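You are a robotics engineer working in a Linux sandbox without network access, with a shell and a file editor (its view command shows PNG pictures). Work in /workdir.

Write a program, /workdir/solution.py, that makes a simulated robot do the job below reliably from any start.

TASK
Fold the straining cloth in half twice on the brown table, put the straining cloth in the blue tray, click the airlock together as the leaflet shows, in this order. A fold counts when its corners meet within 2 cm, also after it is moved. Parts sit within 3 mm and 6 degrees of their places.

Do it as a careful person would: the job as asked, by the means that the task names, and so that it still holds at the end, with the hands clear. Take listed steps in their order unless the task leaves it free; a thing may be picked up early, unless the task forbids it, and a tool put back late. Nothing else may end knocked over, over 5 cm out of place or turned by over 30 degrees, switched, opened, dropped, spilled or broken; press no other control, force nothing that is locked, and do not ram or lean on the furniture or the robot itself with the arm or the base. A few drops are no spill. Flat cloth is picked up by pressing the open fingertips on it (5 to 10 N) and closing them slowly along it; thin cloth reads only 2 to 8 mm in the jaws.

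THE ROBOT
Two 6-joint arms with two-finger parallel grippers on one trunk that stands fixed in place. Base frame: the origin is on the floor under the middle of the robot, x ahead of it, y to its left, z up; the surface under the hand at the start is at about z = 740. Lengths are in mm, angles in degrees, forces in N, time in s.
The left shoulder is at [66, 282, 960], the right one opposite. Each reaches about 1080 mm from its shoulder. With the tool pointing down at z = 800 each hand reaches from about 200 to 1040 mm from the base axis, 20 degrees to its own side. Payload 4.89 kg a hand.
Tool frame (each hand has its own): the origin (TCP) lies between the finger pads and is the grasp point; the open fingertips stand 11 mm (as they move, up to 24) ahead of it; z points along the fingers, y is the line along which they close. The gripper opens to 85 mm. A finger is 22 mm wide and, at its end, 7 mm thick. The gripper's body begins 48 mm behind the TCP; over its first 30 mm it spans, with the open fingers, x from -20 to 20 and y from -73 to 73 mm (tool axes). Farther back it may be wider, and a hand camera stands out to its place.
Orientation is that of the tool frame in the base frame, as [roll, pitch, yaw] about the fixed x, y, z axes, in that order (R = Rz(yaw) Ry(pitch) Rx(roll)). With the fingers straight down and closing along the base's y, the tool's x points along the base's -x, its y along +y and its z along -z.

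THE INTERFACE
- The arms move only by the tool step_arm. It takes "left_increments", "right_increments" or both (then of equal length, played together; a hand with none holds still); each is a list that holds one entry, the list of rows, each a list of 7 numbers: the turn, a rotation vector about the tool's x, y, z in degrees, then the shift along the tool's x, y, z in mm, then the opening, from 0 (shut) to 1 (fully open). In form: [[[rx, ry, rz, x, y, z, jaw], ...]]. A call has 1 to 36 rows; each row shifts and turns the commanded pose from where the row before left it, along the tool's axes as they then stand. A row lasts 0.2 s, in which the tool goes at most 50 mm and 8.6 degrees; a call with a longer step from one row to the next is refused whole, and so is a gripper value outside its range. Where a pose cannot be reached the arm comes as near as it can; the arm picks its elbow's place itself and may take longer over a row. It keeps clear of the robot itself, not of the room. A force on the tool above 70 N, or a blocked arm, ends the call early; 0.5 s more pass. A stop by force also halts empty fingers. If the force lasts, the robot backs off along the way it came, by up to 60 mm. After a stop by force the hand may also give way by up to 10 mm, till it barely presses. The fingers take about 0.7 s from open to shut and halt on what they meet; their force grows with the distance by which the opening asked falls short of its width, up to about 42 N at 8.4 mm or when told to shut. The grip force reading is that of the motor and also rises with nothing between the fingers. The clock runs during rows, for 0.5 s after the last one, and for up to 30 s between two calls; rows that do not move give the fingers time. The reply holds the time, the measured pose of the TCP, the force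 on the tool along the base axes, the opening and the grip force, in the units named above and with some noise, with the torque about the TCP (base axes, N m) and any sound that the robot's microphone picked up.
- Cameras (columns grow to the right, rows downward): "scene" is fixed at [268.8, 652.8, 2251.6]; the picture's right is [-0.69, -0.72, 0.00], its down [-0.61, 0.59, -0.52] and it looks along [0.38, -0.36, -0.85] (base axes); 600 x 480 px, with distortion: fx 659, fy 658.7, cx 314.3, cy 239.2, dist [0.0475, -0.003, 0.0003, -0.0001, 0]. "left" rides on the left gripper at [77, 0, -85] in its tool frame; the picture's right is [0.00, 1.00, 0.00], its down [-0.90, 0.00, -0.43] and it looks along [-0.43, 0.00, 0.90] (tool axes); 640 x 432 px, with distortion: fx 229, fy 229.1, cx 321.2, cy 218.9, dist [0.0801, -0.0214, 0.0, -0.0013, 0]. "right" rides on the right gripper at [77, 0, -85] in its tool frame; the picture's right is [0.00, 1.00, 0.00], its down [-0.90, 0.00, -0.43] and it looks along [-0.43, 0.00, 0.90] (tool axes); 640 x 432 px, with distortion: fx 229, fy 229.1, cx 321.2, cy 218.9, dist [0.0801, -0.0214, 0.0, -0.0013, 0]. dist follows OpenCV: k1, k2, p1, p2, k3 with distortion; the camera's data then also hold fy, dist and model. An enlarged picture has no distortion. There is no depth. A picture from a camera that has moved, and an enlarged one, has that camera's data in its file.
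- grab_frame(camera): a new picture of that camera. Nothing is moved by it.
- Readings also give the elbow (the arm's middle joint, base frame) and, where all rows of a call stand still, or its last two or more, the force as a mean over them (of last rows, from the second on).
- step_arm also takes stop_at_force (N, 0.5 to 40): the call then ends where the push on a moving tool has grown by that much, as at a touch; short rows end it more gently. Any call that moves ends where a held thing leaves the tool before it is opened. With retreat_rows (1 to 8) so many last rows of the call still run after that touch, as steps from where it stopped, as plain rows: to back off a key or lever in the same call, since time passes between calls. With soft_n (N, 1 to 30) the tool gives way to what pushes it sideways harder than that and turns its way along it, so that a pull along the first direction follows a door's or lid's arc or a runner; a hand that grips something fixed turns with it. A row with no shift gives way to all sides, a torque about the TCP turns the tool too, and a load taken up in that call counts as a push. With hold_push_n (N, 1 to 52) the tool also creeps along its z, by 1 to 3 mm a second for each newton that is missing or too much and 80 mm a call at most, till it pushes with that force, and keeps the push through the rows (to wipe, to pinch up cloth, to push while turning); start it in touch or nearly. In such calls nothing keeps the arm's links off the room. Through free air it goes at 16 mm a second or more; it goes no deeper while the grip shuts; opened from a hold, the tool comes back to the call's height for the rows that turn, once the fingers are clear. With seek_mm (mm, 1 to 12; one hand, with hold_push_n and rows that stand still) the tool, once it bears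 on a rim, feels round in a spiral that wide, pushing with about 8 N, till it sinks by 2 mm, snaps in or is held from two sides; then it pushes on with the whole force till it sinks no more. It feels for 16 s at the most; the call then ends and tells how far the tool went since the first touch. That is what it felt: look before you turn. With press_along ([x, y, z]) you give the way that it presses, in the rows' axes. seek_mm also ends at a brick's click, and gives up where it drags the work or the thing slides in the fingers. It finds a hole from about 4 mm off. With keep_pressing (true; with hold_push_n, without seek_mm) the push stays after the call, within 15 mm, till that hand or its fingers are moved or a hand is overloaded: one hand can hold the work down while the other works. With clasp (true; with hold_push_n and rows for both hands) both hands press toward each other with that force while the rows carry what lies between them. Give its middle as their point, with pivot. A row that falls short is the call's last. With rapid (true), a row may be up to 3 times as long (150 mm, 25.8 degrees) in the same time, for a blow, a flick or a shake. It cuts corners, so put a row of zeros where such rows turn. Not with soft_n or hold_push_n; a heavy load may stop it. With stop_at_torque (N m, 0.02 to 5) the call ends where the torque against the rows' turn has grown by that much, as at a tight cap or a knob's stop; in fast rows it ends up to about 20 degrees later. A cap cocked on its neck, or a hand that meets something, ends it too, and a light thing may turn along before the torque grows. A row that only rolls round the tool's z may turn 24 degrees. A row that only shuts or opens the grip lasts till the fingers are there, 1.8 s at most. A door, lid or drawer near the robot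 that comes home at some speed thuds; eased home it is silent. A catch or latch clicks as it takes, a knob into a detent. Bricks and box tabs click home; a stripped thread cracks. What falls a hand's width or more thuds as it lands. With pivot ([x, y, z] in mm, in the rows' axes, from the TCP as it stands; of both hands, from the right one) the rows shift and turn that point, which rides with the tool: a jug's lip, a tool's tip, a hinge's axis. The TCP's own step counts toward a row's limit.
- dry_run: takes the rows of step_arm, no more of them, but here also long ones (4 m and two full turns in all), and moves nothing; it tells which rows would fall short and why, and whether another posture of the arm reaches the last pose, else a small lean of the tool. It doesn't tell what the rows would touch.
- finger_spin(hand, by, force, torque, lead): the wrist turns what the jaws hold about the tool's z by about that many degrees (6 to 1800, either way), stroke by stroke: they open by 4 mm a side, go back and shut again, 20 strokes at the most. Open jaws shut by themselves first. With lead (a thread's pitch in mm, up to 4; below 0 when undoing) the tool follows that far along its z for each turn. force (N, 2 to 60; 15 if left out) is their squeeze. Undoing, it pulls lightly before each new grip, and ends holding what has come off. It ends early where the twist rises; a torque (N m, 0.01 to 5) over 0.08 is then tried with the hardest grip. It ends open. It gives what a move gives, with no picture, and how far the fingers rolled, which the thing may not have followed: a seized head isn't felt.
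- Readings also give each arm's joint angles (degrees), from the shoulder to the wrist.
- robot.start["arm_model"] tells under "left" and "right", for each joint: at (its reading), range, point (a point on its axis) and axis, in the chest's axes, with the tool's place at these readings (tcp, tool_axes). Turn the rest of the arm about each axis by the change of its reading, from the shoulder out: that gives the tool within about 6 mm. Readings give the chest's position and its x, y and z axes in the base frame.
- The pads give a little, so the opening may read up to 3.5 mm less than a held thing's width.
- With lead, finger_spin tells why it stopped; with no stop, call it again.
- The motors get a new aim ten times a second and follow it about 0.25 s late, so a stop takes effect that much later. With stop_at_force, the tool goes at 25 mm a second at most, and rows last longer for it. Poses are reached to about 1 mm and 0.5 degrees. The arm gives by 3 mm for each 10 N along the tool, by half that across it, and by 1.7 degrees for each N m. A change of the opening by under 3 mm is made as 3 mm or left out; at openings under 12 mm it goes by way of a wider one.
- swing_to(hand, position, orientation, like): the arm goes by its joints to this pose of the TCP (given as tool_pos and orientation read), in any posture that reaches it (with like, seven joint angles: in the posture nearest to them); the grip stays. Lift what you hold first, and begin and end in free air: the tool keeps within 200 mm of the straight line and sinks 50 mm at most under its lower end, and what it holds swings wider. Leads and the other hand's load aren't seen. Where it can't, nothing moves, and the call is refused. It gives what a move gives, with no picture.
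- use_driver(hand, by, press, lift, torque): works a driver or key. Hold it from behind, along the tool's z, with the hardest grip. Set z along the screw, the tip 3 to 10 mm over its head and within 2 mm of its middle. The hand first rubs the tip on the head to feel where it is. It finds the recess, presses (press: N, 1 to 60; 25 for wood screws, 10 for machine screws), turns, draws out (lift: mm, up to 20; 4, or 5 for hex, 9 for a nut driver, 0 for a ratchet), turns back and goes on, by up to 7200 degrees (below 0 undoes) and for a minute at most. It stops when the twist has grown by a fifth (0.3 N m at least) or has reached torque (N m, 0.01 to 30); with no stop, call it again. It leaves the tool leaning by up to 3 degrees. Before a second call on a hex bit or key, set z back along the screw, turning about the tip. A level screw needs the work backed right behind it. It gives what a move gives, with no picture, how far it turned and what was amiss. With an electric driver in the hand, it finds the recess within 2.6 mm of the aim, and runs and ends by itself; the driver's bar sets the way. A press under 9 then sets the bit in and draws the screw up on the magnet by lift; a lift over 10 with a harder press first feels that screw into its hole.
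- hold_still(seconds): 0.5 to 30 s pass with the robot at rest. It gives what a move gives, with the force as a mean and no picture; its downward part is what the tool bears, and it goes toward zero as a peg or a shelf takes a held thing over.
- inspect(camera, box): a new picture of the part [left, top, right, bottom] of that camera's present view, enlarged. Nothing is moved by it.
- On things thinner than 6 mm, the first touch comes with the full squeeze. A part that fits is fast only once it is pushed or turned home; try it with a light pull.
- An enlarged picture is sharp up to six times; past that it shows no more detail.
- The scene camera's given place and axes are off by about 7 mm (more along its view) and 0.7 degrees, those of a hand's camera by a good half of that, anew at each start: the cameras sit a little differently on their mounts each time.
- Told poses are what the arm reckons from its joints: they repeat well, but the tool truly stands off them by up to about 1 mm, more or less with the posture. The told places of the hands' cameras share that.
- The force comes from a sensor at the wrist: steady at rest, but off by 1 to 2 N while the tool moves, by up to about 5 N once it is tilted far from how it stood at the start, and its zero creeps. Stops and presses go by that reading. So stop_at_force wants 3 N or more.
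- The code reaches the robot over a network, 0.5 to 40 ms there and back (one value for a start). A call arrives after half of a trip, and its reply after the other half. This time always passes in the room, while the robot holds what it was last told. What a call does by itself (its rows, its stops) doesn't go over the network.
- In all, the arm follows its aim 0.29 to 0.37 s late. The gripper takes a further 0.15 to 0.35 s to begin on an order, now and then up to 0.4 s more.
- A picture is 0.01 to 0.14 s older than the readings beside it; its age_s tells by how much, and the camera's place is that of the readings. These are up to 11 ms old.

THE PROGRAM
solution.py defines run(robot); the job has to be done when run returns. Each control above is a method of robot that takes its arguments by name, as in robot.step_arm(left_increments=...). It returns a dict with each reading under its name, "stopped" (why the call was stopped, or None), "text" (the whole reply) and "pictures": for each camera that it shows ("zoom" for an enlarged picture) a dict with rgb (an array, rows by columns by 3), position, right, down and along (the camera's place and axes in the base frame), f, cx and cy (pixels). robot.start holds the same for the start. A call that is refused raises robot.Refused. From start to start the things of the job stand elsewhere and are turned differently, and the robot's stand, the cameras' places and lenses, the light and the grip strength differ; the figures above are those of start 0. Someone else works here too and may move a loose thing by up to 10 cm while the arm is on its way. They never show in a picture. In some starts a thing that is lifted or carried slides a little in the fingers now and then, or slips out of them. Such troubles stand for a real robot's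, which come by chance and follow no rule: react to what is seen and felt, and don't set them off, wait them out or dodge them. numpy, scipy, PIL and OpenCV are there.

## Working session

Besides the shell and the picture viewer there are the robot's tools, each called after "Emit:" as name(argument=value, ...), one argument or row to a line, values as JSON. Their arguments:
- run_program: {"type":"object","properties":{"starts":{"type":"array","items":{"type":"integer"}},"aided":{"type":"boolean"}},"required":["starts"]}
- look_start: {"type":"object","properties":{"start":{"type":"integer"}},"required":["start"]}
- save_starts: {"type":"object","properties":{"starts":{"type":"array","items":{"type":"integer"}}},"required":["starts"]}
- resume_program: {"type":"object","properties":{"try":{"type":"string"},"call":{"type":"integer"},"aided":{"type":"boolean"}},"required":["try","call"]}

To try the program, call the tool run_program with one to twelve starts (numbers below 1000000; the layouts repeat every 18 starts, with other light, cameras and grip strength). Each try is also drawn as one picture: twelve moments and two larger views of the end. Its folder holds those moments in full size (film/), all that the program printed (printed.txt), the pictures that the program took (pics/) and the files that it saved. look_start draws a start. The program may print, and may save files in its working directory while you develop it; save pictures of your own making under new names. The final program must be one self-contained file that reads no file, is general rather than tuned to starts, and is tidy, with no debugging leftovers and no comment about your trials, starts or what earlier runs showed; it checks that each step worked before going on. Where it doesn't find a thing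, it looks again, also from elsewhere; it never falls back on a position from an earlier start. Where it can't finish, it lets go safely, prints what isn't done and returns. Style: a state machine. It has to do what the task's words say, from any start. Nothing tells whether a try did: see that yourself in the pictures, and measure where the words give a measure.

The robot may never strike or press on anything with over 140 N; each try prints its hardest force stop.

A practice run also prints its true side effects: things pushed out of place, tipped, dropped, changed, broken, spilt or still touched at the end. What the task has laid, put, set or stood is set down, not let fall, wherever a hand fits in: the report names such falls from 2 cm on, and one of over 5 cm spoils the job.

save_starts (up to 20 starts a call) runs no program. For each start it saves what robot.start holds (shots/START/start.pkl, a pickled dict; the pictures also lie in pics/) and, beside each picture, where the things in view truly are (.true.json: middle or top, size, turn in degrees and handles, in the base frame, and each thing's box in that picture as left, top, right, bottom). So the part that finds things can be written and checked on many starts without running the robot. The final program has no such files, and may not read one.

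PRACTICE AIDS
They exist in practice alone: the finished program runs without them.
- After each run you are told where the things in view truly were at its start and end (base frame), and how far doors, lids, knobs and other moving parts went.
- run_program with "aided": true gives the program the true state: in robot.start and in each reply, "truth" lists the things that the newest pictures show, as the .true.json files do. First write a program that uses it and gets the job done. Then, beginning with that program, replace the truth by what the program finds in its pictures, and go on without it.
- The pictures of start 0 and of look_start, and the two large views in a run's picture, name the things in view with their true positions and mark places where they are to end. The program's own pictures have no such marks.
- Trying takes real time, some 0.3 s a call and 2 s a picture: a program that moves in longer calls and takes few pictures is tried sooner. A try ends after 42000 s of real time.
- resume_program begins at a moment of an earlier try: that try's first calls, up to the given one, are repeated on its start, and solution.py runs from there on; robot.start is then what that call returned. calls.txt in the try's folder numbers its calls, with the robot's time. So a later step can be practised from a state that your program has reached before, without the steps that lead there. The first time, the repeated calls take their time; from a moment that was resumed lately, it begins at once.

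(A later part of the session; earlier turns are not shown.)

```bash
cd /workdir && sed -n 1,380p src/p3_job.py
```

```text
# ---------------------------------------------------------------- at the table

TRAVEL = TABLE + 215               # fingertips at this height pass over everything
REST = {'left': Pose((640, 330, 990), -20), 'right': Pose((640, -400, 990), 0)}
# Each hand's share of the table, and the places from which its camera looks over it.
REGION = {'left': ((560, -20), (1120, 480)), 'right': ((560, -620), (1180, 110))}
LOOKOUTS = {'left': ((770, 230, 1105), (690, 100, 1060), (820, 340, 1060)),
            'right': ((820, -260, 1105), (780, -80, 1060), (860, -440, 1060))}


class Bench:
    """What is known of the table, and how the hands look for things and get about."""

    def __init__(self, robot):
        self.arms = Arms(robot)
        self.camera = {hand: Camera(self.arms, hand) for hand in HANDS}
        self.place = {}            # where each thing was last seen

    def travel(self, height=TRAVEL, **goals):
        """Take hands up, across and down to their goals."""
        def above(hand, pose):
            return in_reach(hand, pose.at_height(max(pose.tip[2], height)))

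        ways = {hand: [above(hand, self.arms.pose(hand)), above(hand, goal), goal] for hand, goal in goals.items()}
        if any(norm(self.arms.pose(hand).tip - goal.tip) + abs(self.arms.pose(hand).yaw - goal.yaw) > 3
               or goal.jaw not in (None, self.arms.jaw[hand]) for hand, goal in goals.items()):
            self.arms.move(ways)

    def use(self, hand, goal):
        """Take one hand to a goal, with the other out of its way."""
        self.travel(**{other: REST[other] for other in HANDS if other != hand})
        self.travel(**{hand: goal})

    def search(self, hand, name, find):
        """Look over a hand's share of the table from one lookout after another, until find gives something."""
        for lookout in LOOKOUTS[hand]:
            self.use(hand, in_reach(hand, Pose(lookout)))
            found = find(self.camera[hand].look(*REGION[hand], TABLE), *REGION[hand])
            if found is not None:
                return found
        raise Trouble(f'the {name} is not to be seen')

    def look_down(self, hand, place, height, radius, find, turn=0, aside=(0, 0)):
        """Look at a place from above, with the hand turned that far; gives the view and what find makes of it."""
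        self.use(hand, self.camera[hand].hover(place + vec(aside, 0), height, bearing(hand, place) + turn))
        view = self.camera[hand].look_at(place, radius)
        return view, find(view, place[:2] - radius, place[:2] + radius)

    def locate(self, hand, name, z, radius, find, height=220):
        """Where a thing is now, seen from close by. Someone may have moved it since it was last seen."""
        for reach, turn in ((0, 0), (115, 0), (0, 0), (115, 45), (0, 45), (115, -45), (0, -45)):
            place = vec(self.place[name], z)
            found = self.look_down(hand, place, height, radius + reach, find, turn)[1]
            if found is not None:
                self.place[name] = found
                if not reach and norm(found - place[:2]) < 20:
                    return found
        raise Trouble(f'the {name} is not where it was')

    def calibrate(self, hand, name, z, radius, find, height):
        """Find how a camera sits on its hand by looking at one thing from several heights and sides."""
        self.camera[hand].error = np.zeros(6)
        place = vec(self.place[name], z)
        sightings = [self.look_down(hand, place, height + up, radius, find, SIDE[hand] * turn, aside)
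                     for up, turn, aside in ((120, 0, (-60, -130 * SIDE[hand])), (180, 0, (0, 0)),
                                             (0, -90, (0, 0)), (0, 0, (0, 0)), (0, 90, (0, 0)))]
        if any(found is None for _, found in sightings):
            raise Trouble(f'the {name} was lost from sight')
        error, disagreement = mount_error(sightings, z)
        if disagreement > 1.5:
            raise Trouble(f'the views of the {name} disagree')
        self.camera[hand].error = error

    def locate_edge(self):
        for y in (-30, 60, -120):
            edge = self.look_down('right', vec(600, y, TABLE), 330, 80, find_table_edge, -bearing('right', (600, y)))[1]
            if edge is not None:
                return edge
        raise Trouble("the table's edge is not to be seen")

    def locate_tray(self):
        return self.search('right', 'tray', find_tray)

    def locate_jar(self, bare):
        return self.locate('left', 'jar', LID_TOP, 75, lambda *scene: find_jar(*scene, bare), 215)

    def locate_chamber(self):
        def find(view, low, high):
            block = find_block(view, low, high, self.solids('jar'))
            close = block is not None and norm(block - (low + high) / 2) < 20
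            return find_chamber(view, block) if close else block

        return self.locate('left', 'chamber', CHAMBER_TOP, 85, find, 240)

    def obstacles(self, *names):
        shapes = {'jar': [(JAR_RADIUS, LID_TOP)], 'chamber': [(BLOCK_RADIUS, BLOCK_TOP), (CHAMBER_RADIUS, CHAMBER_TOP)],
                  'bell': [(BELL_RADIUS, TABLE + BELL_HEIGHT)]}
        return [(self.place[name], radius, top) for name in names for radius, top in shapes[name]]

    def solids(self, *names):
        return [cylinder(centre, radius + 5, top + 2) for centre, radius, top in self.obstacles(*names)]

    def clearance(self, pose, *names):
        """How far a hand in that pose stays from these things."""
        points = pose.hull()
        return min(np.maximum(np.linalg.norm(points[:, :2] - centre, axis=1) - radius, points[:, 2] - top).min()
                   for centre, radius, top in self.obstacles(*names))


# ---------------------------------------------------------------- handling the cloth

BITE = 19.0                        # how much of an overhanging edge goes between the fingers
HELD = 0.8                         # the jaws read more than this with cloth between them


class ClothWork:
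    """Ways of moving the cloth. It is laid out along a line that runs away from the robot."""

    def __init__(self, bench, edge):
        self.bench, self.arms, self.edge = bench, bench.arms, edge
        self.hold = {}             # for each hand that has the cloth: its y and its yaw

    @property
    def limit(self):
        """The cloth has to stay to the right of this y."""
        return min(self.bench.place['jar'][1] - JAR_RADIUS - 15, self.bench.place['chamber'][1] - BLOCK_RADIUS)

    @property
    def line(self):
        return float(np.clip(self.limit - 190, -150, -70))

    def see(self):
        """The cloth's outline."""
        low, high = (self.edge - 25, -350), (1010, 170)
        for x, aside in ((775, -60), (720, 10), (820, -150)):
            self.bench.travel(left=REST['left'], right=Pose((x, self.line + aside, 1076), jaw=OPEN))
            view = self.bench.camera['right'].look(low, high, TABLE)
            outline = find_cloth(view, low, high, self.bench.solids('jar', 'chamber', 'bell'))
            if outline:
                return outline
        raise Trouble('the cloth is not to be seen')

    def see_corners(self, near, far, way):
        """The left and right corners of the end that lies on the table between two x, while the other is held up."""
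        corners = []
        for hand, (y, _) in self.hold.items():
            low, high = (self.edge + near, y - 80), (self.edge + far, y + 70)
            view = self.bench.camera[hand].look(low, high, TABLE)
            outline = find_cloth(view, low, high, self.bench.solids('jar', 'chamber'), least=600)
            if not outline:
                raise Trouble("the cloth's lower end is not to be seen")
            corners.append(outline.outermost(vec(way, SIDE[hand])))
        return corners

    def check_hold(self):
        for hand in self.hold:
            if self.arms.width(hand) < HELD:
                raise Trouble(f'the {hand} hand has no cloth')

    def carry(self, *stations, step=35):
        """Take the cloth through stations: the way from the table's edge, the height and the fingers' forward lean."""
        self.arms.move({hand: [in_reach(hand, Pose((self.edge + x, y, TABLE + z), yaw, (lean, 0)), toward(0))
                               for x, z, lean in stations] for hand, (y, yaw) in self.hold.items()}, step=step)

    def release(self, opening, *shifts):
        """Open the jaws a little and wipe the fingers out of the cloth."""
        hands, self.hold = list(self.hold), {}
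        self.arms.grip(hands, opening)
        self.arms.move({hand: [in_reach(hand, self.arms.pose(hand).moved(x, 0, z), toward(0)) for x, z in shifts]
                        for hand in hands}, step=10)

    def draw_on(self, end):
        """Draw the hanging cloth onto the table over its edge, which strokes it flat, and let go."""
        self.carry((-50, 70, 0), (-5, 28, 0), (end - 90, 22, 0), (end - 25, 14, 0), (end, 7, 0))
        self.release(22, (22, 1), (22, 45))

    def pull_taut(self):
        """Part the hands until the cloth that hangs between them is straight."""
        poses = {hand: self.arms.pose(hand) for hand in HANDS}
        slack = min(80, 180 - norm(poses['left'].tip - poses['right'].tip) / 2)
        self.arms.touch({hand: [pose.moved(0, SIDE[hand] * slack, 0)] for hand, pose in poses.items()}, 3, step=4)
        self.centre_hold(norm(self.arms.pose('left').tip - self.arms.pose('right').tip) / 2 - 6)
        self.carry((-50, poses['left'].tip[2] - TABLE, 0))

    def centre_hold(self, half):
        """Centre the hands on the line, as far as that keeps the left one and its camera off the jar."""
        middle = min(self.line, self.limit - half - (40 if self.hold['left'][1] > 0 else 100))
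        self.hold = {hand: (middle + SIDE[hand] * half, yaw) for hand, (_, yaw) in self.hold.items()}

    def pinch_pose(self, hand, outline, corner, other, yaw, opening):
        """A pose for a pinch as near to a corner as the jar and the chamber allow, or None."""
        for inset in range(0, 91, 15):
            spot = outline.pinch_spot(corner + inset * unit(other - corner), toward(yaw + 90), opening)
            pose = Pose(vec(spot, TABLE + 20), yaw, jaw=opening)
            if not any(reachable(hand, pose.but(lean=lean * toward(bearing(hand, spot)))) for lean in (0, 10, 20)):
                return None
            pose = in_reach(hand, pose).standing(TABLE + 2.5)
            if self.bench.clearance(pose, 'jar', 'chamber') > 10:
                return pose
        return None

    def plan_pinch(self, outline, edges, opening):
        """Poses that pinch both ends of the first of these edges that the hands can take, closing across it."""
        for edge in edges:
            for left, right in ((edge.left, edge.right), (edge.right, edge.left)):
                facing = heading(left_of(right - left))
                for sides in ((90, 90), (-90, 90), (90, -90))[edge.length < 220:2 + (edge.length > 300)]:
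                    poses = {hand: self.pinch_pose(hand, outline, corner, other, facing + side, opening)
                             for hand, corner, other, side in zip(HANDS, (left, right), (right, left), sides)}
                    if abs(facing) < 115 and all(poses.values()) and self.arms.can_move(
                            {hand: [in_reach(hand, pose.at_height(TRAVEL)), pose] for hand, pose in poses.items()}):
                        return poses
        raise Trouble('no edge of the cloth is within reach')

    def pinch(self, poses):
        """Press the open fingertips on the cloth and close them slowly along it."""
        self.bench.travel(**{hand: pose.moved(0, 0, 50) for hand, pose in poses.items()})
        self.arms.move({hand: [pose.moved(0, 0, z) for z in (20, 7, 0)] for hand, pose in poses.items()})
        for hand, pose in poses.items():
            self.arms.press(hand, 7, [pose.jaw, *np.linspace(pose.jaw, 12, int(pose.jaw - 7) // 5), 0, 0, 0, 0])
        self.arms.move({hand: [self.arms.pose(hand).moved(0, 0, 28)] for hand in poses}, step=15)
        if min(map(self.arms.width, poses)) < HELD:
            self.arms.move({hand: [pose.moved(0, 0, 6)] for hand, pose in poses.items()}, step=15)
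            raise Trouble('a pinch came up empty')

    def hang(self, height):
        """Lift the pinched cloth and bring it round till it hangs before the table's edge."""
        poses = {hand: self.arms.pose(hand) for hand in HANDS}
        span = (poses['left'].tip - poses['right'].tip)[:2]
        start, turn, half = poses['right'].tip[:2] + span / 2, wrap(90 - heading(span)), norm(span) / 2 - 2
        self.hold = {hand: (pose.tip[1], 90 * np.sign(pose.yaw + turn)) for hand, pose in poses.items()}
        self.centre_hold(half)
        goal = vec(self.edge - 50, self.hold['right'][0] + half)

        def pose_at(hand, gone, turned_by, raised):
            tip = start + gone * (goal - start) + SIDE[hand] * half * unit(turned(span, turned_by * turn))
            yaw = poses[hand].yaw + turned_by * (self.hold[hand][1] - poses[hand].yaw)
            return in_reach(hand, Pose(vec(tip, TABLE + raised * height), yaw))

        stages = ((0, 0, 0.45), (0.15, 0.25, 0.75), (0.3, 0.5, 0.85), (0.45, 0.75, 0.92), (0.6, 1, 1), (1, 1, 1))
        self.arms.move({hand: [pose_at(hand, *stage) for stage in stages] for hand in HANDS})

    def slide(self, spots, yaw, opening, layers, pivot, track):
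        """Press open hands on the cloth and move it as one piece: the pivot goes through places, with turns."""
        def poses_at(place, turn):
            return {hand: in_reach(hand, Pose(vec(place + turned(spot - pivot, turn), TABLE), yaw + turn, jaw=opening))
                    .standing(TABLE + layers + 1) for hand, spot in spots.items()}

        poses = poses_at(pivot, 0)
        self.bench.travel(**{**REST, **{hand: pose.moved(0, 0, 25) for hand, pose in poses.items()}})
        self.arms.move({hand: [pose.moved(0, 0, 7), pose] for hand, pose in poses.items()})
        self.arms.grip(spots, *[opening] * 4, hold_push_n=4)
        sunk = {hand: self.arms.pose(hand).tip[2] - pose.tip[2] for hand, pose in poses.items()}
        self.arms.move({hand: [poses_at(*stage)[hand].moved(0, 0, sunk[hand]) for stage in track] for hand in spots},
                       step=14, hold_push_n=4)
        self.arms.move({hand: [self.arms.pose(hand).moved(*shift) for shift in ((0, 0, 20), (-20, 0, 110))]
                        for hand in spots}, step=25)

    def tow(self, spots, middle, inward, y, opening, layers, overhang=BITE + 2):
        """Slide the cloth till the side with that middle stands out over the table's edge, centred on y."""
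        way, turn = vec(self.edge - overhang, y) - middle, -heading(inward)
        track = [(middle + share * way, share * turn) for share in (0.25, 0.5, 0.75, 1)]
        self.slide(spots, heading(inward), opening, layers, middle, track)

    def take_overhang(self, hold, layers):
        """Take the side that stands out over the table's edge by its faces."""
        def approach(hand, y, yaw):
            aside, z = SIDE[hand] * (len(hold) - 1), 1 + layers / 2
            return [Pose((self.edge + x, y + wide * aside, TABLE + height), yaw, (lean, 0), 64)
                    for x, wide, height, lean in ((-25, 25, 150, 0), (-60, 12, 90, 35), (-50, 0, z, 58),
                                                  (-15, 0, z, 62), (-2, 0, z, 62))]

        self.bench.travel(TABLE + 150, **{hand: approach(hand, *each)[0] for hand, each in hold.items()})
        self.arms.move({hand: approach(hand, *each)[1:] for hand, each in hold.items()})
        self.arms.grip(hold, 0)
        if min(map(self.arms.width, hold)) < HELD:
            self.arms.grip(hold, 64)
            self.arms.move({hand: approach(hand, *each)[2::-1] for hand, each in hold.items()})
            raise Trouble('the overhanging side was missed')
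        self.hold = hold

    def lift_front(self, front):
        """Take the spread cloth by both corners of its front side and let it hang before the table."""
        along = left_of(front.inward)
        self.tow({'left': front.left + 48 * front.inward - 50 * along,
                  'right': front.right + 48 * front.inward + 50 * along}, front.middle, front.inward, self.line, 56, 1)
        self.take_overhang({hand: (self.line + SIDE[hand] * (front.length / 2 - 15), 90) for hand in HANDS}, 1)
        self.carry((-4, 30, 58), (-10, 120, 40), (-35, 260, 15), (-50, CLOTH + 20, 0), step=45)
        self.check_hold()

    def swing_over(self, crease, height, stations):
        """Take the held end on an arc about the crease to be; stations are the angle on it and the lean."""
        radius = CLOTH / 2 - BITE
        self.carry(*[(crease + radius * toward(angle)[0], height * radius * toward(angle)[1], lean)
                     for angle, lean in stations], step=25)

    def lay_end(self, corners, stations):
        """Bring the held end down on the corners of the other; stations are the way from them, height and lean."""
        middle, along = np.mean(corners, 0), unit(corners[0] - corners[1])
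        half = (self.hold['left'][0] - self.hold['right'][0]) / 2
        self.arms.move({hand: [in_reach(hand, Pose(vec(middle + SIDE[hand] * half * along - x * left_of(along),
                                                       TABLE + z), yaw, (lean, 0)), toward(0))
                               for x, z, lean in stations] for hand, (_, yaw) in self.hold.items()}, step=15)

    def put_down(self):
        """Lay down the cloth from wherever the hands have it."""
        if self.hold:
            self.arms.move({hand: [in_reach(hand, pose.at_height(max(pose.tip[2], TABLE + 200)))]
                            for hand in self.hold for pose in [self.arms.pose(hand)]})
            self.carry((-50, 340, 0))
            self.draw_on(290)


# ---------------------------------------------------------------- handling the airlock's parts

# top: of the part as it stands ready; bite: how far under its top the fingertips hold it;
# seated: its top once it is home; entry: how far it goes in; pressed_at: the opening that presses it home
Part = namedtuple('Part', 'name radius top bite seated entry pressed_at find')
CHAMBER = Part('chamber', CHAMBER_RADIUS, CHAMBER_TOP, 33, LID_TOP + 52, 17, 20, None)
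BELL = Part('bell', BELL_RADIUS, TABLE + BELL_HEIGHT, 9, LID_TOP + 55, 29, 0, find_bell)
CAP = Part('cap', CAP_RADIUS, TABLE + CAP_HEIGHT, 11, LID_TOP + 61, 7, 0, find_cap)


def astride(place, z, yaw, lean, jaw):
    """A pose with a finger on each side of an upright part, their lowest corner at z; they lean along the yaw."""
    return Pose(vec(place + 0.2 * lean * toward(yaw), z), yaw, lean * toward(yaw), jaw).standing(z)


def lean_for(hand, place, z):
    """The least outward lean with which a hand gets astride a place, up to that height."""
    for lean in range(0, 56, 2):
        if reachable(hand, astride(place, z, bearing(hand, place), lean, 20)):
            return lean
    raise Trouble(f'the {hand} hand cannot reach {np.round(place)}')


class PartWork:
    """Ways of moving the airlock's parts."""

    def __init__(self, bench):
        self.bench, self.arms = bench, bench.arms
        self.grasp = None          # the hand that holds a part, the part, and the pose in which it took it

    def locate(self, hand, part):
        if part is CHAMBER:
            return self.bench.locate_chamber()
        return self.bench.locate(hand, part.name, part.top, 50, part.find, 230)

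    def holding(self):
        if self.grasp and self.arms.width(self.grasp[0]) < 2 * self.grasp[1].radius - 3:
            self.grasp = None
        return self.grasp is not None

    def take(self, hand, part, pose):
        """Make sure that a part is still under the fingers, close on it and lift it clear."""
        wide = pose.but(jaw=2 * part.radius + 22)
        self.bench.travel(part.top + 45, **{hand: in_reach(hand, wide.moved(0, 0, part.top + 12 - pose.tip[2]))})
        place, foot = self.bench.place[part.name], BLOCK_TOP if part is CHAMBER else TABLE
        view = self.bench.camera[hand].look_at(vec(place, (foot + part.top) / 2), 75)
        if filled_share(view, place, part.radius, foot, part.top) < 0.8:
            raise Trouble(f'the {part.name} has been moved')
        if self.arms.touch({hand: [wide]}, 5, step=5):
            raise Trouble(f'the fingers met something on their way to the {part.name}')
        self.arms.grip([hand], 2 * part.radius - 5.5)
        if abs(self.arms.width(hand) - 2 * part.radius) > 2.5:
            self.arms.grip([hand], wide.jaw)
            raise Trouble(f'the {part.name} was missed')
        self.grasp = hand, part, pose.but(jaw=None)
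        self.arms.go(hand, in_reach(hand, self.grasp[2].moved(0, 0, 40)), step=10)

    def set_down(self, pose):
        """Lower the held part till it stands, and let go."""
        hand, part, _ = self.grasp
        pose = pose.but(jaw=None)
        self.arms.go(hand, pose.moved(0, 0, 12), step=15)
        self.arms.touch({hand: [pose.moved(0, 0, -1.5)]}, 3)
        self.let_go()
```

```bash
cd /workdir && sed -n 381,710p src/p3_job.py
```

```text
    def let_go(self):
        (hand, part, _), self.grasp = self.grasp, None
        self.arms.grip([hand], 2 * part.radius + 16)
        self.arms.go(hand, in_reach(hand, self.arms.pose(hand).moved(0, 0, 45)), step=15)

    def move(self, part, spot):
        """Set the bell or the cap on another spot with the right hand, carrying it low."""
        place = self.locate('right', part)
        lean = max(lean_for('right', each, TABLE + 45) for each in (place, spot))
        here, there = (astride(each, max(TABLE + 3, part.top - 20), bearing('right', each), lean, 2 * part.radius)
                       for each in (place, spot))
        self.take('right', part, here)
        self.arms.go('right', there.moved(0, 0, 40).but(jaw=None), step=30)
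        self.set_down(there)
        self.bench.place[part.name] = spot

    def put_back(self):
        """Return a held part to where it was taken from."""
        if self.holding():
            hand, _, pose = self.grasp
            self.bench.travel(TRAVEL + 20 if hand == 'left' else 0, **{hand: in_reach(hand, pose.moved(0, 0, 40))})
            self.set_down(pose)


# ---------------------------------------------------------------- the job

TRAY_ASIDE = vec(128, -470)        # the tray waits here, x from the table's edge, while the cloth needs the room
PARKING = [vec(x, y) for y in (-555, -480) for x in (905, 975, 1045)]


class Job:
    """The state machine. Each state does one step and gives the next state."""

    def __init__(self, robot):
        self.bench = Bench(robot)
        self.arms, self.parts, self.cloth = self.bench.arms, PartWork(self.bench), None
        self.tray_home = self.outline = self.front = self.last_spread = None
        self.folds = 0
        self.loose = [CHAMBER, BELL, CAP]
        self.undone = ['folding the cloth twice', 'laying it in the tray', 'putting the tray back',
                       'clicking the airlock together']

    # Getting ready

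    def survey(self):
        bench, place = self.bench, self.bench.place
        place['jar'] = bench.search('left', 'jar', lambda *scene: find_jar(*scene, True))
        bench.calibrate('left', 'jar', LID_TOP, 70, lambda *scene: find_jar(*scene, True), 190)
        bench.locate_jar(True)
        place['chamber'] = bench.search('left', 'chamber', lambda *scene: find_block(*scene, bench.solids('jar')))
        place['cap'] = bench.search('right', 'cap', find_cap)
        bench.calibrate('right', 'cap', TABLE + CAP_HEIGHT / 2, 50, find_cap, 260)
        place['bell'] = bench.search('right', 'bell', find_bell)
        self.cloth = ClothWork(bench, bench.locate_edge())
        return self.shift_tray

    def slide_tray(self, middle, angle):
        """Take the tray by its near wall and slide it, along the front of the table for the way across."""
        def at(place, turn):
            return Pose(vec(place - (TRAY / 2 - 2) * toward(turn), TABLE + 12), turn + 90)

        now, turn = self.bench.locate_tray()
        if norm(now - middle) < 12 and abs(turn - angle) < 5:
            return True
        self.bench.use('right', at(now, turn).moved(0, 0, 22).but(jaw=20))
        if self.arms.touch({'right': [at(now, turn)]}, 5):
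            raise Trouble("the fingers met something at the tray's wall")
        self.arms.grip(['right'], 0)
        if self.arms.width('right') < HELD:
            raise Trouble("the tray's wall was missed")
        self.tray_home = self.tray_home or (now, turn)
        front = self.cloth.edge + TRAY_ASIDE[0]
        self.arms.go('right', at(vec(front, now[1]), 0), at(vec(front, middle[1]), 0), at(middle, angle), step=15)
        self.arms.grip(['right'], 16)
        self.arms.go('right', at(middle, angle).moved(0, 0, 40), step=15)
        return False

    def shift_tray(self):
        there = self.slide_tray(TRAY_ASIDE + (self.cloth.edge, 0), 0)
        return self.park_parts if there else self.shift_tray

    def park_parts(self):
        def free_spot(view, *_):
            return next((spot for spot in PARKING for plan in [Plan.around(view, vec(spot, TABLE), 32, 1)]
                         if plan.seen.all() and np.mean(abs(plan.warmth) > 0.12) < 0.01), None)

        for part in (BELL, CAP):
            x, y = self.bench.place[part.name]
            if x < self.cloth.edge + 375 + part.radius and y > self.cloth.line - 220:
                self.parts.move(part, self.bench.search('right', 'free spot', free_spot))
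        return self.assess_cloth

    # The cloth

    def assess_cloth(self):
        """Choose the next step from the way the cloth lies."""
        outline = self.outline = self.cloth.see()
        _, angle, length, width = bounding_box(outline.points)
        even = area(outline.points) > 0.86 * length * width and abs(width - CLOTH / 2) < 25
        if self.folds == 2 and even and length < CLOTH / 2 + 30:
            self.undone.remove('folding the cloth twice')
            return self.put_in_tray
        if self.folds and even and abs(length - CLOTH) < 25:
            return self.second_fold if abs(angle) < 25 else self.turn_strip
        self.folds = 0
        front = self.front = next((edge for edge in outline.edges() if edge.inward[0] > 0.75), None)
        if front and front.clean and front.length > CLOTH - 10 and outline.cover > 0.72:
            return self.first_fold
        if front and front.length > 250 and outline.cover > 0.6 and self.last_spread == self.spread_by_pinch:
            return self.spread_by_front
        return self.spread_by_pinch

    def spread_by_pinch(self):
        """Pinch both ends of an edge and lay the cloth out from them."""
        edges, heaped = self.outline.edges(), self.outline.cover < 0.35
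        if self.last_spread == self.spread_by_front:
            edges.sort(key=lambda edge: abs(edge.inward[0]) > 0.75)
        self.last_spread = self.spread_by_pinch
        self.cloth.pinch(self.cloth.plan_pinch(self.outline, edges[:6], 36 if heaped else 48))
        self.cloth.hang(350)
        self.cloth.pull_taut()
        self.cloth.draw_on(285 if heaped else 305)
        return self.assess_cloth

    def spread_by_front(self):
        """Lay the cloth out anew from the corners of its front side."""
        self.last_spread = self.spread_by_front
        self.cloth.lift_front(self.front)
        self.cloth.pull_taut()
        self.cloth.draw_on(CLOTH - 8)
        return self.assess_cloth

    def first_fold(self):
        """Draw the lower half onto the table and bring the held half back over it."""
        cloth, crease = self.cloth, 38 + CLOTH / 2
        self.last_spread = self.spread_by_front
        cloth.lift_front(self.front)
        cloth.carry((-50, 80, 0), (-5, 32, 0), (165, 35, 0), (CLOTH - BITE, 85, 0))
        cloth.swing_over(crease, 0.85, ((65, 0), (90, 5), (115, 15), (135, 25)))
        cloth.check_hold()
        corners = cloth.see_corners(2, 95, -1)
        if norm(corners[0] - corners[1]) < CLOTH - 12:
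            raise Trouble('a lower corner of the cloth is turned in')
        cloth.lay_end(corners, ((BITE + 24, 50, 42), (BITE + 9, 24, 50), (BITE + 6, 14, 50)))
        cloth.release(15, (-42, 4), (-60, 56))
        self.folds = 1
        return self.assess_cloth

    def turn_strip(self):
        """Turn the once folded cloth on the table till one of its ends faces the robot."""
        middle, angle, _, _ = bounding_box(self.outline.points)
        along = toward(angle % 180)
        across, turn, y = -left_of(along), 180 - angle % 180, self.cloth.line - 15
        track = [(vec(self.cloth.edge + toward(gone) @ (CLOTH / 4, CLOTH / 2) + max(0, gone - 75), y),
                  turn * gone / 90) for gone in range(15, 91, 15)]
        spots = {'left': middle + 112 * along + 22 * across, 'right': middle - 112 * along - 38 * across}
        self.cloth.slide(spots, 70 - turn, 56, 2, middle, track)
        return self.assess_cloth

    def front_side(self):
        """The middle of the folded cloth's side that faces the robot, the way in from it, and its length."""
        middle, angle, _, _ = bounding_box(self.outline.points)
        inward = toward(wrap(angle, 90))
        depth, across = ((self.outline.points - middle) @ way for way in (inward, left_of(inward)))
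        right, left = np.percentile(across[depth < depth.min() + 65], (3, 97))
        front = np.median(depth[(depth < 0) & (across > right + 10) & (across < left - 10)])
        return middle + front * inward + (left + right) / 2 * left_of(inward), inward, left - right

    def second_fold(self):
        """Lift the near end of the strip and bring it over onto the far end."""
        cloth, y = self.cloth, self.cloth.line - 15
        middle, inward, width = self.front_side()
        cloth.tow({'right': middle + 48 * inward}, middle, inward, y, OPEN, 2)
        cloth.take_overhang({hand: (y + SIDE[hand] * (width / 2 - 18), -90 * SIDE[hand]) for hand in HANDS}, 2)
        cloth.carry((-4, 14, 62), (-40, 50, 58), (-75, 87, 50), step=25)
        cloth.swing_over(30, 0.9, ((120, 40), (90, 15), (65, 0)))
        cloth.check_hold()
        corners = cloth.see_corners(135, 260, 1)
        cloth.lay_end(corners, ((-BITE - 36, 62, -11), (-BITE - 18, 26, -20), (-BITE - 14, 13, -22)))
        cloth.release(22, (14, 4), (24, 27))
        self.folds = 2
        return self.assess_cloth

    def put_in_tray(self):
        """Take the folded cloth by its crease and draw it into the tray over the rim."""
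        cloth = self.cloth
        tray, _ = self.bench.locate_tray()
        middle, inward, _ = self.front_side()
        cloth.tow({'right': middle + 60 * inward}, middle, inward, middle[1], OPEN, 4, BITE + 6)
        cloth.take_overhang({'right': (middle[1], 90)}, 4)
        cloth.carry((-4, 30, 58), (-20, 110, 35), (-50, 200, 0), step=30)
        cloth.hold, x = {'right': (tray[1], 90)}, tray[0] - cloth.edge
        cloth.carry((-50, 200, 0), (-50, 90, 0), (x - 100, 50, 0), (x + 5, 40, 0), (x + 52, 24, -8), (x + 52, 18, -8),
                    step=28)
        cloth.check_hold()
        cloth.release(30, (8, 4), (12, 42))
        return self.check_tray

    def check_tray(self):
        tray, angle = self.bench.locate_tray()
        outline = self.bench.search('right', 'cloth', lambda view, *_: find_cloth(view, tray - 160, tray + 160))
        if max(abs((outline.points - tray) @ toward(angle + turn)).max() for turn in (0, 90)) > TRAY / 2:
            raise Trouble('the cloth is not wholly in the tray')
        self.undone.remove('laying it in the tray')
        return self.return_tray

    def return_tray(self):
        if self.tray_home and not self.slide_tray(*self.tray_home):
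            return self.return_tray
        self.undone.remove('putting the tray back')
        return self.take_part

    # The airlock

    def hand_over(self):
        """Bring the next part within the left hand's reach."""
        part = self.loose[0]
        self.bench.place[part.name] = self.bench.search('right', part.name, part.find)
        self.parts.move(part, vec(self.cloth.edge + 105, self.cloth.line + 60))
        return self.take_part

    def take_part(self):
        """Pick up the next part with the lean that the left hand will need over the jar."""
        part = self.loose[0]
        if norm(self.bench.place[part.name] - ARM_AXIS['left'][:2]) > 930:
            return self.hand_over
        place = self.parts.locate('left', part)
        lean = max(lean_for('left', self.bench.place['jar'], TRAVEL), lean_for('left', place, TABLE + 90))
        poses = [astride(place, part.top - part.bite, bearing('left', place) + turn, lean, 2 * part.radius + 22)
                 for turn in (0, 30, -30, 60, -60, 90, -90)]
        pose = max((pose for pose in poses if reachable('left', pose)),
                   key=lambda pose: min(self.bench.clearance(pose, 'jar'), 20))
        self.parts.take('left', part, pose.but(jaw=2 * part.radius).standing(part.top - part.bite))
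        return self.seat_part

    def seat_part(self):
        """Lower the held part into its place on the jar and let go."""
        if not self.parts.holding():
            return self.take_part
        _, part, taken = self.parts.grasp
        jar = self.bench.locate_jar(part is CHAMBER)
        lowest = part.seated - part.bite if part is not BELL else CHAMBER.seated + 1
        home = astride(jar, lowest, bearing('left', jar), norm(taken.lean), 2 * part.radius).but(jaw=None)
        above = home.moved(0, 0, part.entry + 8)
        self.arms.go('left', in_reach('left', above.moved(0, 0, 18)), above, step=20)
        self.bench.camera['left'].look_at(vec(jar, LID_TOP), 75)
        if not self.arms.touch({'left': [home.moved(0, 0, -5)]}):
            raise Trouble(f'nothing bears the {part.name}')
        entered = home.tip[2] + min(2 + part.entry / 2, 8)
        for force, options in ((9, {}), (12, {'seek_mm': 6})):
            if self.arms.pose('left').tip[2] > entered:
                self.arms.press('left', force, [self.arms.jaw['left']] * 6, **options)
        if self.arms.pose('left').tip[2] > entered:
            raise Trouble(f'the {part.name} did not go in')
        if not self.parts.holding():
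            return self.take_part
        self.parts.let_go()
        return self.press_part

    def press_part(self):
        """Press the part home with the fingertips, and feel that its top is where it belongs."""
        part, jar = self.loose[0], self.bench.place['jar']
        lean = lean_for('left', jar, part.seated + 15)
        home = astride(jar + min(lean, 8) * toward(bearing('left', jar)), part.seated, bearing('left', jar), lean,
                       part.pressed_at)
        self.arms.go('left', in_reach('left', home.moved(0, 0, 30)))
        self.arms.grip(['left'], part.pressed_at)
        if not self.arms.touch({'left': [home.moved(0, 0, -5)]}):
            raise Trouble(f'the {part.name} is not on the jar')
        self.arms.heard = ''
        for force in (12,) if part is BELL else (25, 50):
            if 'snap' not in self.arms.heard:
                self.arms.press('left', force, [part.pressed_at] * 10)
        self.arms.go('left', home.moved(0, 0, 6))
        self.arms.touch({'left': [home.moved(0, 0, -5)]}, 3, step=1)
        proud = self.arms.pose('left').tip[2] - home.tip[2]
        self.arms.go('left', in_reach('left', home.moved(0, 0, 35)))
        if 'snap' not in self.arms.heard and proud > 1.8:
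            raise Trouble(f'the {part.name} did not go home')
        self.loose.pop(0)
        return self.take_part if self.loose else self.finish

    def finish(self):
        self.bench.travel(**REST)
        self.undone.remove('clicking the airlock together')
        return None

    # Trouble

    def after_trouble(self, state):
        """Make things safe, and give the state from which to try again."""
        if state == self.seat_part:
            return self.seat_part
        self.let_go()
        if state in (self.spread_by_pinch, self.spread_by_front, self.first_fold, self.turn_strip, self.second_fold,
                     self.put_in_tray):
            return self.assess_cloth
        return state

    def let_go(self):
        """Put down whatever is held, and take the hands out of the way."""
        if self.cloth:
            self.cloth.put_down()
        self.parts.put_back()
        for hand in HANDS:
            self.arms.grip([hand], max(self.arms.jaw[hand], 20))
        self.bench.travel(**REST)


def run(robot):
    job = Job(robot)
    state, visits = job.survey, Counter()
    try:
        while state:
            visits[state] += 1
            if visits[state] > (24 if state == job.assess_cloth else 9):
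                raise Trouble(f'{state.__name__} has been tried too often')
            try:
                state = state()
            except (Trouble, robot.Refused) as trouble:
                print(f'{state.__name__}: {trouble}')
                state = job.after_trouble(state)
    except (Trouble, robot.Refused) as trouble:
        print(f'giving up: {trouble}')
        job.let_go()
    print('not done: ' + ', '.join(job.undone) if job.undone else 'done')
```

```bash
cd /workdir && cat dev/wrap.py dev/m_full.py dev/m_air.py dev/vu.py dev/ed.py dev/mont.py; cat dev/mock2.py; ls runs | tail -30
```

```text
# ======================= development wrapper
import json, os, time, traceback
LOG = open('log.txt', 'w'); T0 = time.time(); TRUE = {}; SHOTS = [0]; STATE = ['init']; JOB = []
def log(*a): print(*a, file=LOG, flush=True)
def r1(v): return np.round(np.asarray(v, float), 1).tolist()
def corners_true():
    c = TRUE.get('straining cloth'); return np.array(c['own_corners'], float) if c and 'own_corners' in c else None
def gaps():
    k = corners_true()
    if k is None: return None
    D = np.linalg.norm(k[:, None] - k[None], axis=2); return np.round(np.sort(D[np.triu_indices(4, 1)])).astype(int).tolist()
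LAST = {}
def status(arms):
    out = f"t{arms.reading['time_s']:.0f}"
    for h in HANDS:
        p = arms.pose(h); now = vec(p.tip, arms.width(h))
        if h not in LAST or norm(now - LAST[h]) > 1.8 or norm(arms.force(h)) > 4:
            out += f" {h[0]}({p.tip[0]:.0f},{p.tip[1]:.0f},{p.tip[2]:.1f}) w{arms.width(h)}" + (f" F{np.round(arms.force(h)).astype(int).tolist()}" if norm(arms.force(h)) > 4 else ''); LAST[h] = now
    return out
_look = Camera.look
def look(self, low, high, z):
    v = _look(self, low, high, z); SHOTS[0] += 1; name = f'{SHOTS[0]:03d}_{STATE[0]}_{self.hand[0]}'
    TRUE.update({t['name']: t for t in self.arms.reading.get('truth', [])})
    cv2.imwrite(name + '.png', v.rgb[..., ::-1])
    json.dump({**{k: np.asarray(x).tolist() for k, x in v.picture.items() if k != 'rgb'}, 'tool_axes': v.tool_axes.tolist(), 'error': self.error.tolist(), 'region': [r1(low), r1(high)], 'truth': list(TRUE.values())}, open(name + '.json', 'w'))
    log('   shot', name[:3]); return v
Camera.look = look
_note = Arms.note
CALLS = [0]
def note(self, reply):
    out = _note(self, reply); CALLS[0] += 1
    extra = [l[:150] for l in reply['text'].splitlines() if any(k in l for k in ('heard', 'out of reach', 'would meet', 'first touch', 'stopped')) and 'as much as was asked' not in l]
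    if extra: log('      !', *extra)
    return out
Arms.note = note
def traced(owner, name, after=None):
    fn = getattr(owner, name)
    def wrapped(self, *a, **kw):
        out = fn(self, *a, **kw)
        log(f'  {name}', after(self, out, *a) if after else '', status(self.arms if hasattr(self, 'arms') else self)); return out
    wrapped.__name__ = name; setattr(owner, name, wrapped)
NAMES = {'jar': 'starter jar', 'chamber': 'airlock chamber', 'bell': 'airlock bell', 'cap': 'airlock cap'}
def off(name, p):
    t = TRUE.get(NAMES[name]); return f'{name} {r1(p)}' + (f" off {r1(p - vec(*t['centre'][:2]))}" if t else '')
traced(Bench, 'locate', lambda s, out, h, name, *a: off(name, out))
traced(Bench, 'calibrate', lambda s, out, h, *a: np.round(s.camera[h].error, 2).tolist())
traced(Bench, 'locate_tray', lambda s, out: f"{r1(out[0])} {out[1]:.1f} true {[(t.get('centre'), t.get('yaw')) for n, t in TRUE.items() if 'tray' in n]}")
def seen(s, o):
    k = corners_true(); b = bounding_box(o.points)
    return (f"cover {o.cover:.2f} box {r1(b[0])} a{b[1]:.0f} {b[2]:.0f}x{b[3]:.0f} line {s.line:.0f}\n      true {None if k is None else k.astype(int).tolist()} gaps {gaps()}\n      edges "
            + '; '.join(f"{np.round(e.left).astype(int).tolist()}{np.round(e.right).astype(int).tolist()} L{e.length:.0f} m{e.merit:.0f}{' clean' * bool(e.clean)}" for e in o.edges()[:4]) + '\n     ')
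traced(ClothWork, 'see', seen)
traced(ClothWork, 'see_corners', lambda s, out, *a: f"{r1(out)} L{norm(out[0]-out[1]):.0f} true {None if corners_true() is None else corners_true().astype(int).tolist()}")
for n in ('pinch', 'hang', 'pull_taut', 'slide', 'take_overhang', 'lay_end', 'draw_on'): traced(ClothWork, n)
_fs = filled_share
def filled_share(*a):
    v = _fs(*a); log(f'  filled {v:.2f}'); return v
traced(Bench, 'locate_edge', lambda s, out: out)
_me = mount_error
def mount_error(*a):
    e, d = _me(*a); log(f'  disagreement {d:.2f}'); return e, d
_tow = ClothWork.tow
def tow(self, *a):
    _tow(self, *a); self.see()
ClothWork.tow = tow
for n in ('take', 'set_down'): traced(PartWork, n)
traced(Arms, 'press', lambda s, out, h, f, *a: f); traced(Arms, 'touch', lambda s, out, *a: out); traced(Arms, 'can_move', lambda s, out, *a: out)
STATES = [n for n in 'survey shift_tray park_parts assess_cloth spread_by_pinch spread_by_front first_fold turn_strip second_fold put_in_tray check_tray return_tray hand_over take_part seat_part press_part finish'.split() if hasattr(Job, n)] + list(globals().get('MORE_STATES', []))
TRACE = []
def stated(name):
    fn = getattr(Job, name)
    def wrapped(self):
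        STATE[0] = name; JOB[:] = [self]; log(f'== {name} c{CALLS[0]} rt{time.time()-T0:.0f}', status(self.arms))
        if name in ('spread_by_pinch', 'spread_by_front', 'first_fold'): TRACE.append({'spread_by_pinch': 'P', 'spread_by_front': 'E', 'first_fold': 'F'}[name] + f'{self.outline.cover:.2f}')
        if name in ('turn_strip', 'second_fold') and gaps(): TRACE.append(f'{name[:4]}{gaps()[:2]}')
        if name in ('put_in_tray', 'take_part') and gaps() and not any(t.startswith(name[:4]) for t in TRACE): TRACE.append(f'{name[:4]}[{gaps()[-1]}]')
        jump = detour(self, name)
        if jump is not False: return jump
        try: return fn(self)
        except Exception as e: log('  TROUBLE', repr(e), status(self.arms)); raise
    wrapped.__name__ = name; setattr(Job, name, wrapped)
for n in STATES: stated(n)
_run = run
def run(robot):
    try: _run(robot)
    except Exception:
        log(traceback.format_exc()); print('CRASH', traceback.format_exc()[-400:])
    log('TRACE', *TRACE); print(*TRACE, f'rt={time.time()-T0:.0f}')
START = int(os.getcwd().split('start')[-1].split('_')[0])
def detour(job, name):
    if name.startswith('spread') and sum(t[0] in 'PEF' for t in TRACE) > 6: return None
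    if name.startswith('spread') and any(t.startswith(('turn', 'seco')) for t in TRACE): return None
    return False
def detour(job, name):
    if name == 'assess_cloth': return job.return_tray
    return False
_move = PartWork.move
def move(self, part, spot): return _move(self, part, spot - (62, 0) if spot[1] > -300 else spot)
PartWork.move = move
import sys, json, glob, os; sys.path.insert(0,'/workdir/dev')
from mont import mont
for part in ('p1_core','p2_vision'):
    f=f'/workdir/src/{part}.py'
    if os.path.exists(f): exec(compile(open(f).read(),f,'exec'))
def loadv(name, error=None):
    name=name[:-4] if name.endswith('.png') else name
    d=json.load(open(name+'.json')); d['rgb']=cv2.imread(name+'.png')[...,::-1].copy()
    v=View(d,np.array(d.get('tool_axes',np.eye(3))),np.array(d.get('error',np.zeros(6))) if error is None else error); v.T={t['name']:t for t in d.get('truth',[])}; return v
def truth(run):
    T={}
    for f in sorted(glob.glob(run+'/*.json')):
        T.update({t['name']:t for t in json.load(open(f)).get('truth',[])})
    return T
def heat(a,lo,hi): return cv2.applyColorMap(np.uint8(np.clip((a-lo)/(hi-lo),0,1)*255),cv2.COLORMAP_TURBO)
def up(im): return np.ascontiguousarray(np.swapaxes(im,0,1)[::-1,::-1])
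def sub(p, *pairs):
    p='/workdir/'+p; s=open(p).read()
    for a,b in pairs:
        assert s.count(a)==1, (s.count(a), a)
        s=s.replace(a,b)
    open(p,'w').write(s)
import sys, cv2, numpy as np, os
def mont(out, files, cols=3, w=600, h=None):
    ims=[]
    for f in files:
        im=cv2.imread(f) if isinstance(f,str) else f
        H=h or w
        s=min(w/im.shape[1],H/im.shape[0]); im=cv2.resize(im,None,fx=s,fy=s,interpolation=cv2.INTER_AREA if s<1 else cv2.INTER_CUBIC)
        if isinstance(f,str): cv2.putText(im,os.path.basename(f)[:-4],(4,14),0,0.5,(0,255,255),1)
        ims.append(im)
    rows=[]
    for i in range(0,len(ims),cols):
        r=ims[i:i+cols]; H=max(x.shape[0] for x in r); c=np.zeros((H,w*min(cols,len(ims)),3),np.uint8)
        for k,x in enumerate(r): c[:x.shape[0],k*w:k*w+min(w,x.shape[1])]=x[:,:w]
        rows.append(c)
    cv2.imwrite(out,np.vstack(rows))
if __name__=='__main__':
    mont('/workdir/dev/m.png',sys.argv[3:],int(sys.argv[1]),int(sys.argv[2]))
"""runs the real program against scripted findings: catches coding errors and reach problems"""
import sys, os; sys.path.insert(0,'/workdir/dev')
import numpy as np
from mock import Mock
def poly(P):
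    P=np.array(P,float); return np.vstack([np.linspace(a,b,int(np.linalg.norm(b-a)),endpoint=False) for a,b in zip(P,np.roll(P,-1,0))]).astype(np.float32)
for st in map(int, sys.argv[1:]):
    d = f'/tmp/mock/x_start{st}'; os.makedirs(d, exist_ok=True); os.chdir(d)
    ns = {'__name__':'solution'}; exec(compile(open('/workdir/solution.py').read(),'solution.py','exec'), ns)
    m = Mock(st % 18); T = m.things; xy = lambda n: np.array(T[n]['centre'][:2], float); job = lambda: ns['JOB'][0]; state = lambda: ns['STATE'][0]
    m.draw = lambda pic, shape: {**pic, 'rgb': np.full((*shape, 3), (95, 69, 48), np.uint8)}
    ns['find_jar'] = lambda *a: xy('starter jar'); ns['find_block'] = ns['find_chamber'] = lambda *a: xy('airlock chamber')
    for n in ('cap', 'bell'):
        f = (lambda n: lambda *a: job().bench.place.get(n, xy('airlock ' + n)))(n); ns['find_' + n] = f; ns[n.upper()] = ns[n.upper()]._replace(find=f)
    tray = T.get('blue tray') or T['tray']; home = np.array(tray.get('centre', tray.get('top'))[:2], float), (tray['yaw'] + 45) % 90 - 45; aside = np.array([722.5, -470]), 0
    cnt = {}
    def find_tray(*a):
        s = state(); cnt[s] = cnt.get(s, 0) + 1
        return home if (s, cnt[s]) == ('shift_tray', 1) or (s == 'return_tray' and cnt[s] > 1) else aside
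    ns['find_tray'] = find_tray; ns['mount_error'] = lambda *a: (np.zeros(6), 0); ns['find_table_edge'] = lambda *a: 594.5
    def shapes():
        y = job().cloth.line; sq = lambda x0, x1, r, y=y: [(x0, y + r), (x0, y - r), (x1, y - r), (x1, y + r)]
        yield [(828, 99), (700, -10), (734, -150), (880, -60)]
        yield [(640, y + 150), (660, y - 170), (900, y - 100), (800, y + 60)]
        yield sq(625, 930, 150)
        yield sq(625, 930, 150)
        yield sq(625, 945, 167); yield sq(632, 800, 167); yield sq(610, 944, 84, y - 15); yield sq(623, 791, 84, y - 15)
    G = shapes()
    def find_cloth(view, low, high, *a, **kw):
        s = state(); y = job().cloth.line
        P = next(G) if s == 'assess_cloth' else [(632, y + 167), (632, y - 167), (690, y - 167), (690, y + 167)] if s == 'first_fold' else [(730, y + 69), (730, y - 99), (790, y - 99), (790, y + 69)] if s == 'second_fold' else aside[0] + 84 * np.array([(-1, 1), (-1, -1), (1, -1), (1, 1)])
        return ns['Outline'](poly(P))
    ns['find_cloth'] = find_cloth; ns['filled_share'] = lambda *a: 1; ns['ClothWork'].tow = ns['_tow']
    step = m.step_arm
    def step_arm(**kw):
        stop = kw.pop('stop_at_force', None)
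        if stop and state().startswith('spread'): kw['stop_at_force'] = stop
        r = step(**kw)
        if stop and state() in ('press_part', 'seat_part'): r['stopped'] = 'touch'
        for h in ('left', 'right'):
            if any(abs(m.w[h] - w) < .1 for w in (28.5, 14.5, 33.5)): r[h + '_width'] = m.w[h] + 6
        return r
    m.step_arm = step_arm; rep = m.reply
    def reply(*a, **k):
        r = rep(*a, **k)
        for h in ('left', 'right'):
            if any(abs(m.w[h] - w) < .1 for w in (28.5, 14.5, 33.5)): r[h + '_width'] = m.w[h] + 6
        return r
    m.reply = reply
    print('---', st); ns['run'](m); print('sim time', round(m.t))
013_start223
013_start224
013_start225
013_start229
013_start230
013_start232
014_start252
014_start253
014_start255
014_start256
014_start257
014_start259
014_start260
014_start261
014_start262
014_start265
014_start266
014_start268
015_start270
015_start271
015_start273
015_start274
015_start275
015_start277
015_start278
015_start279
015_start280
015_start283
015_start284
015_start286
```

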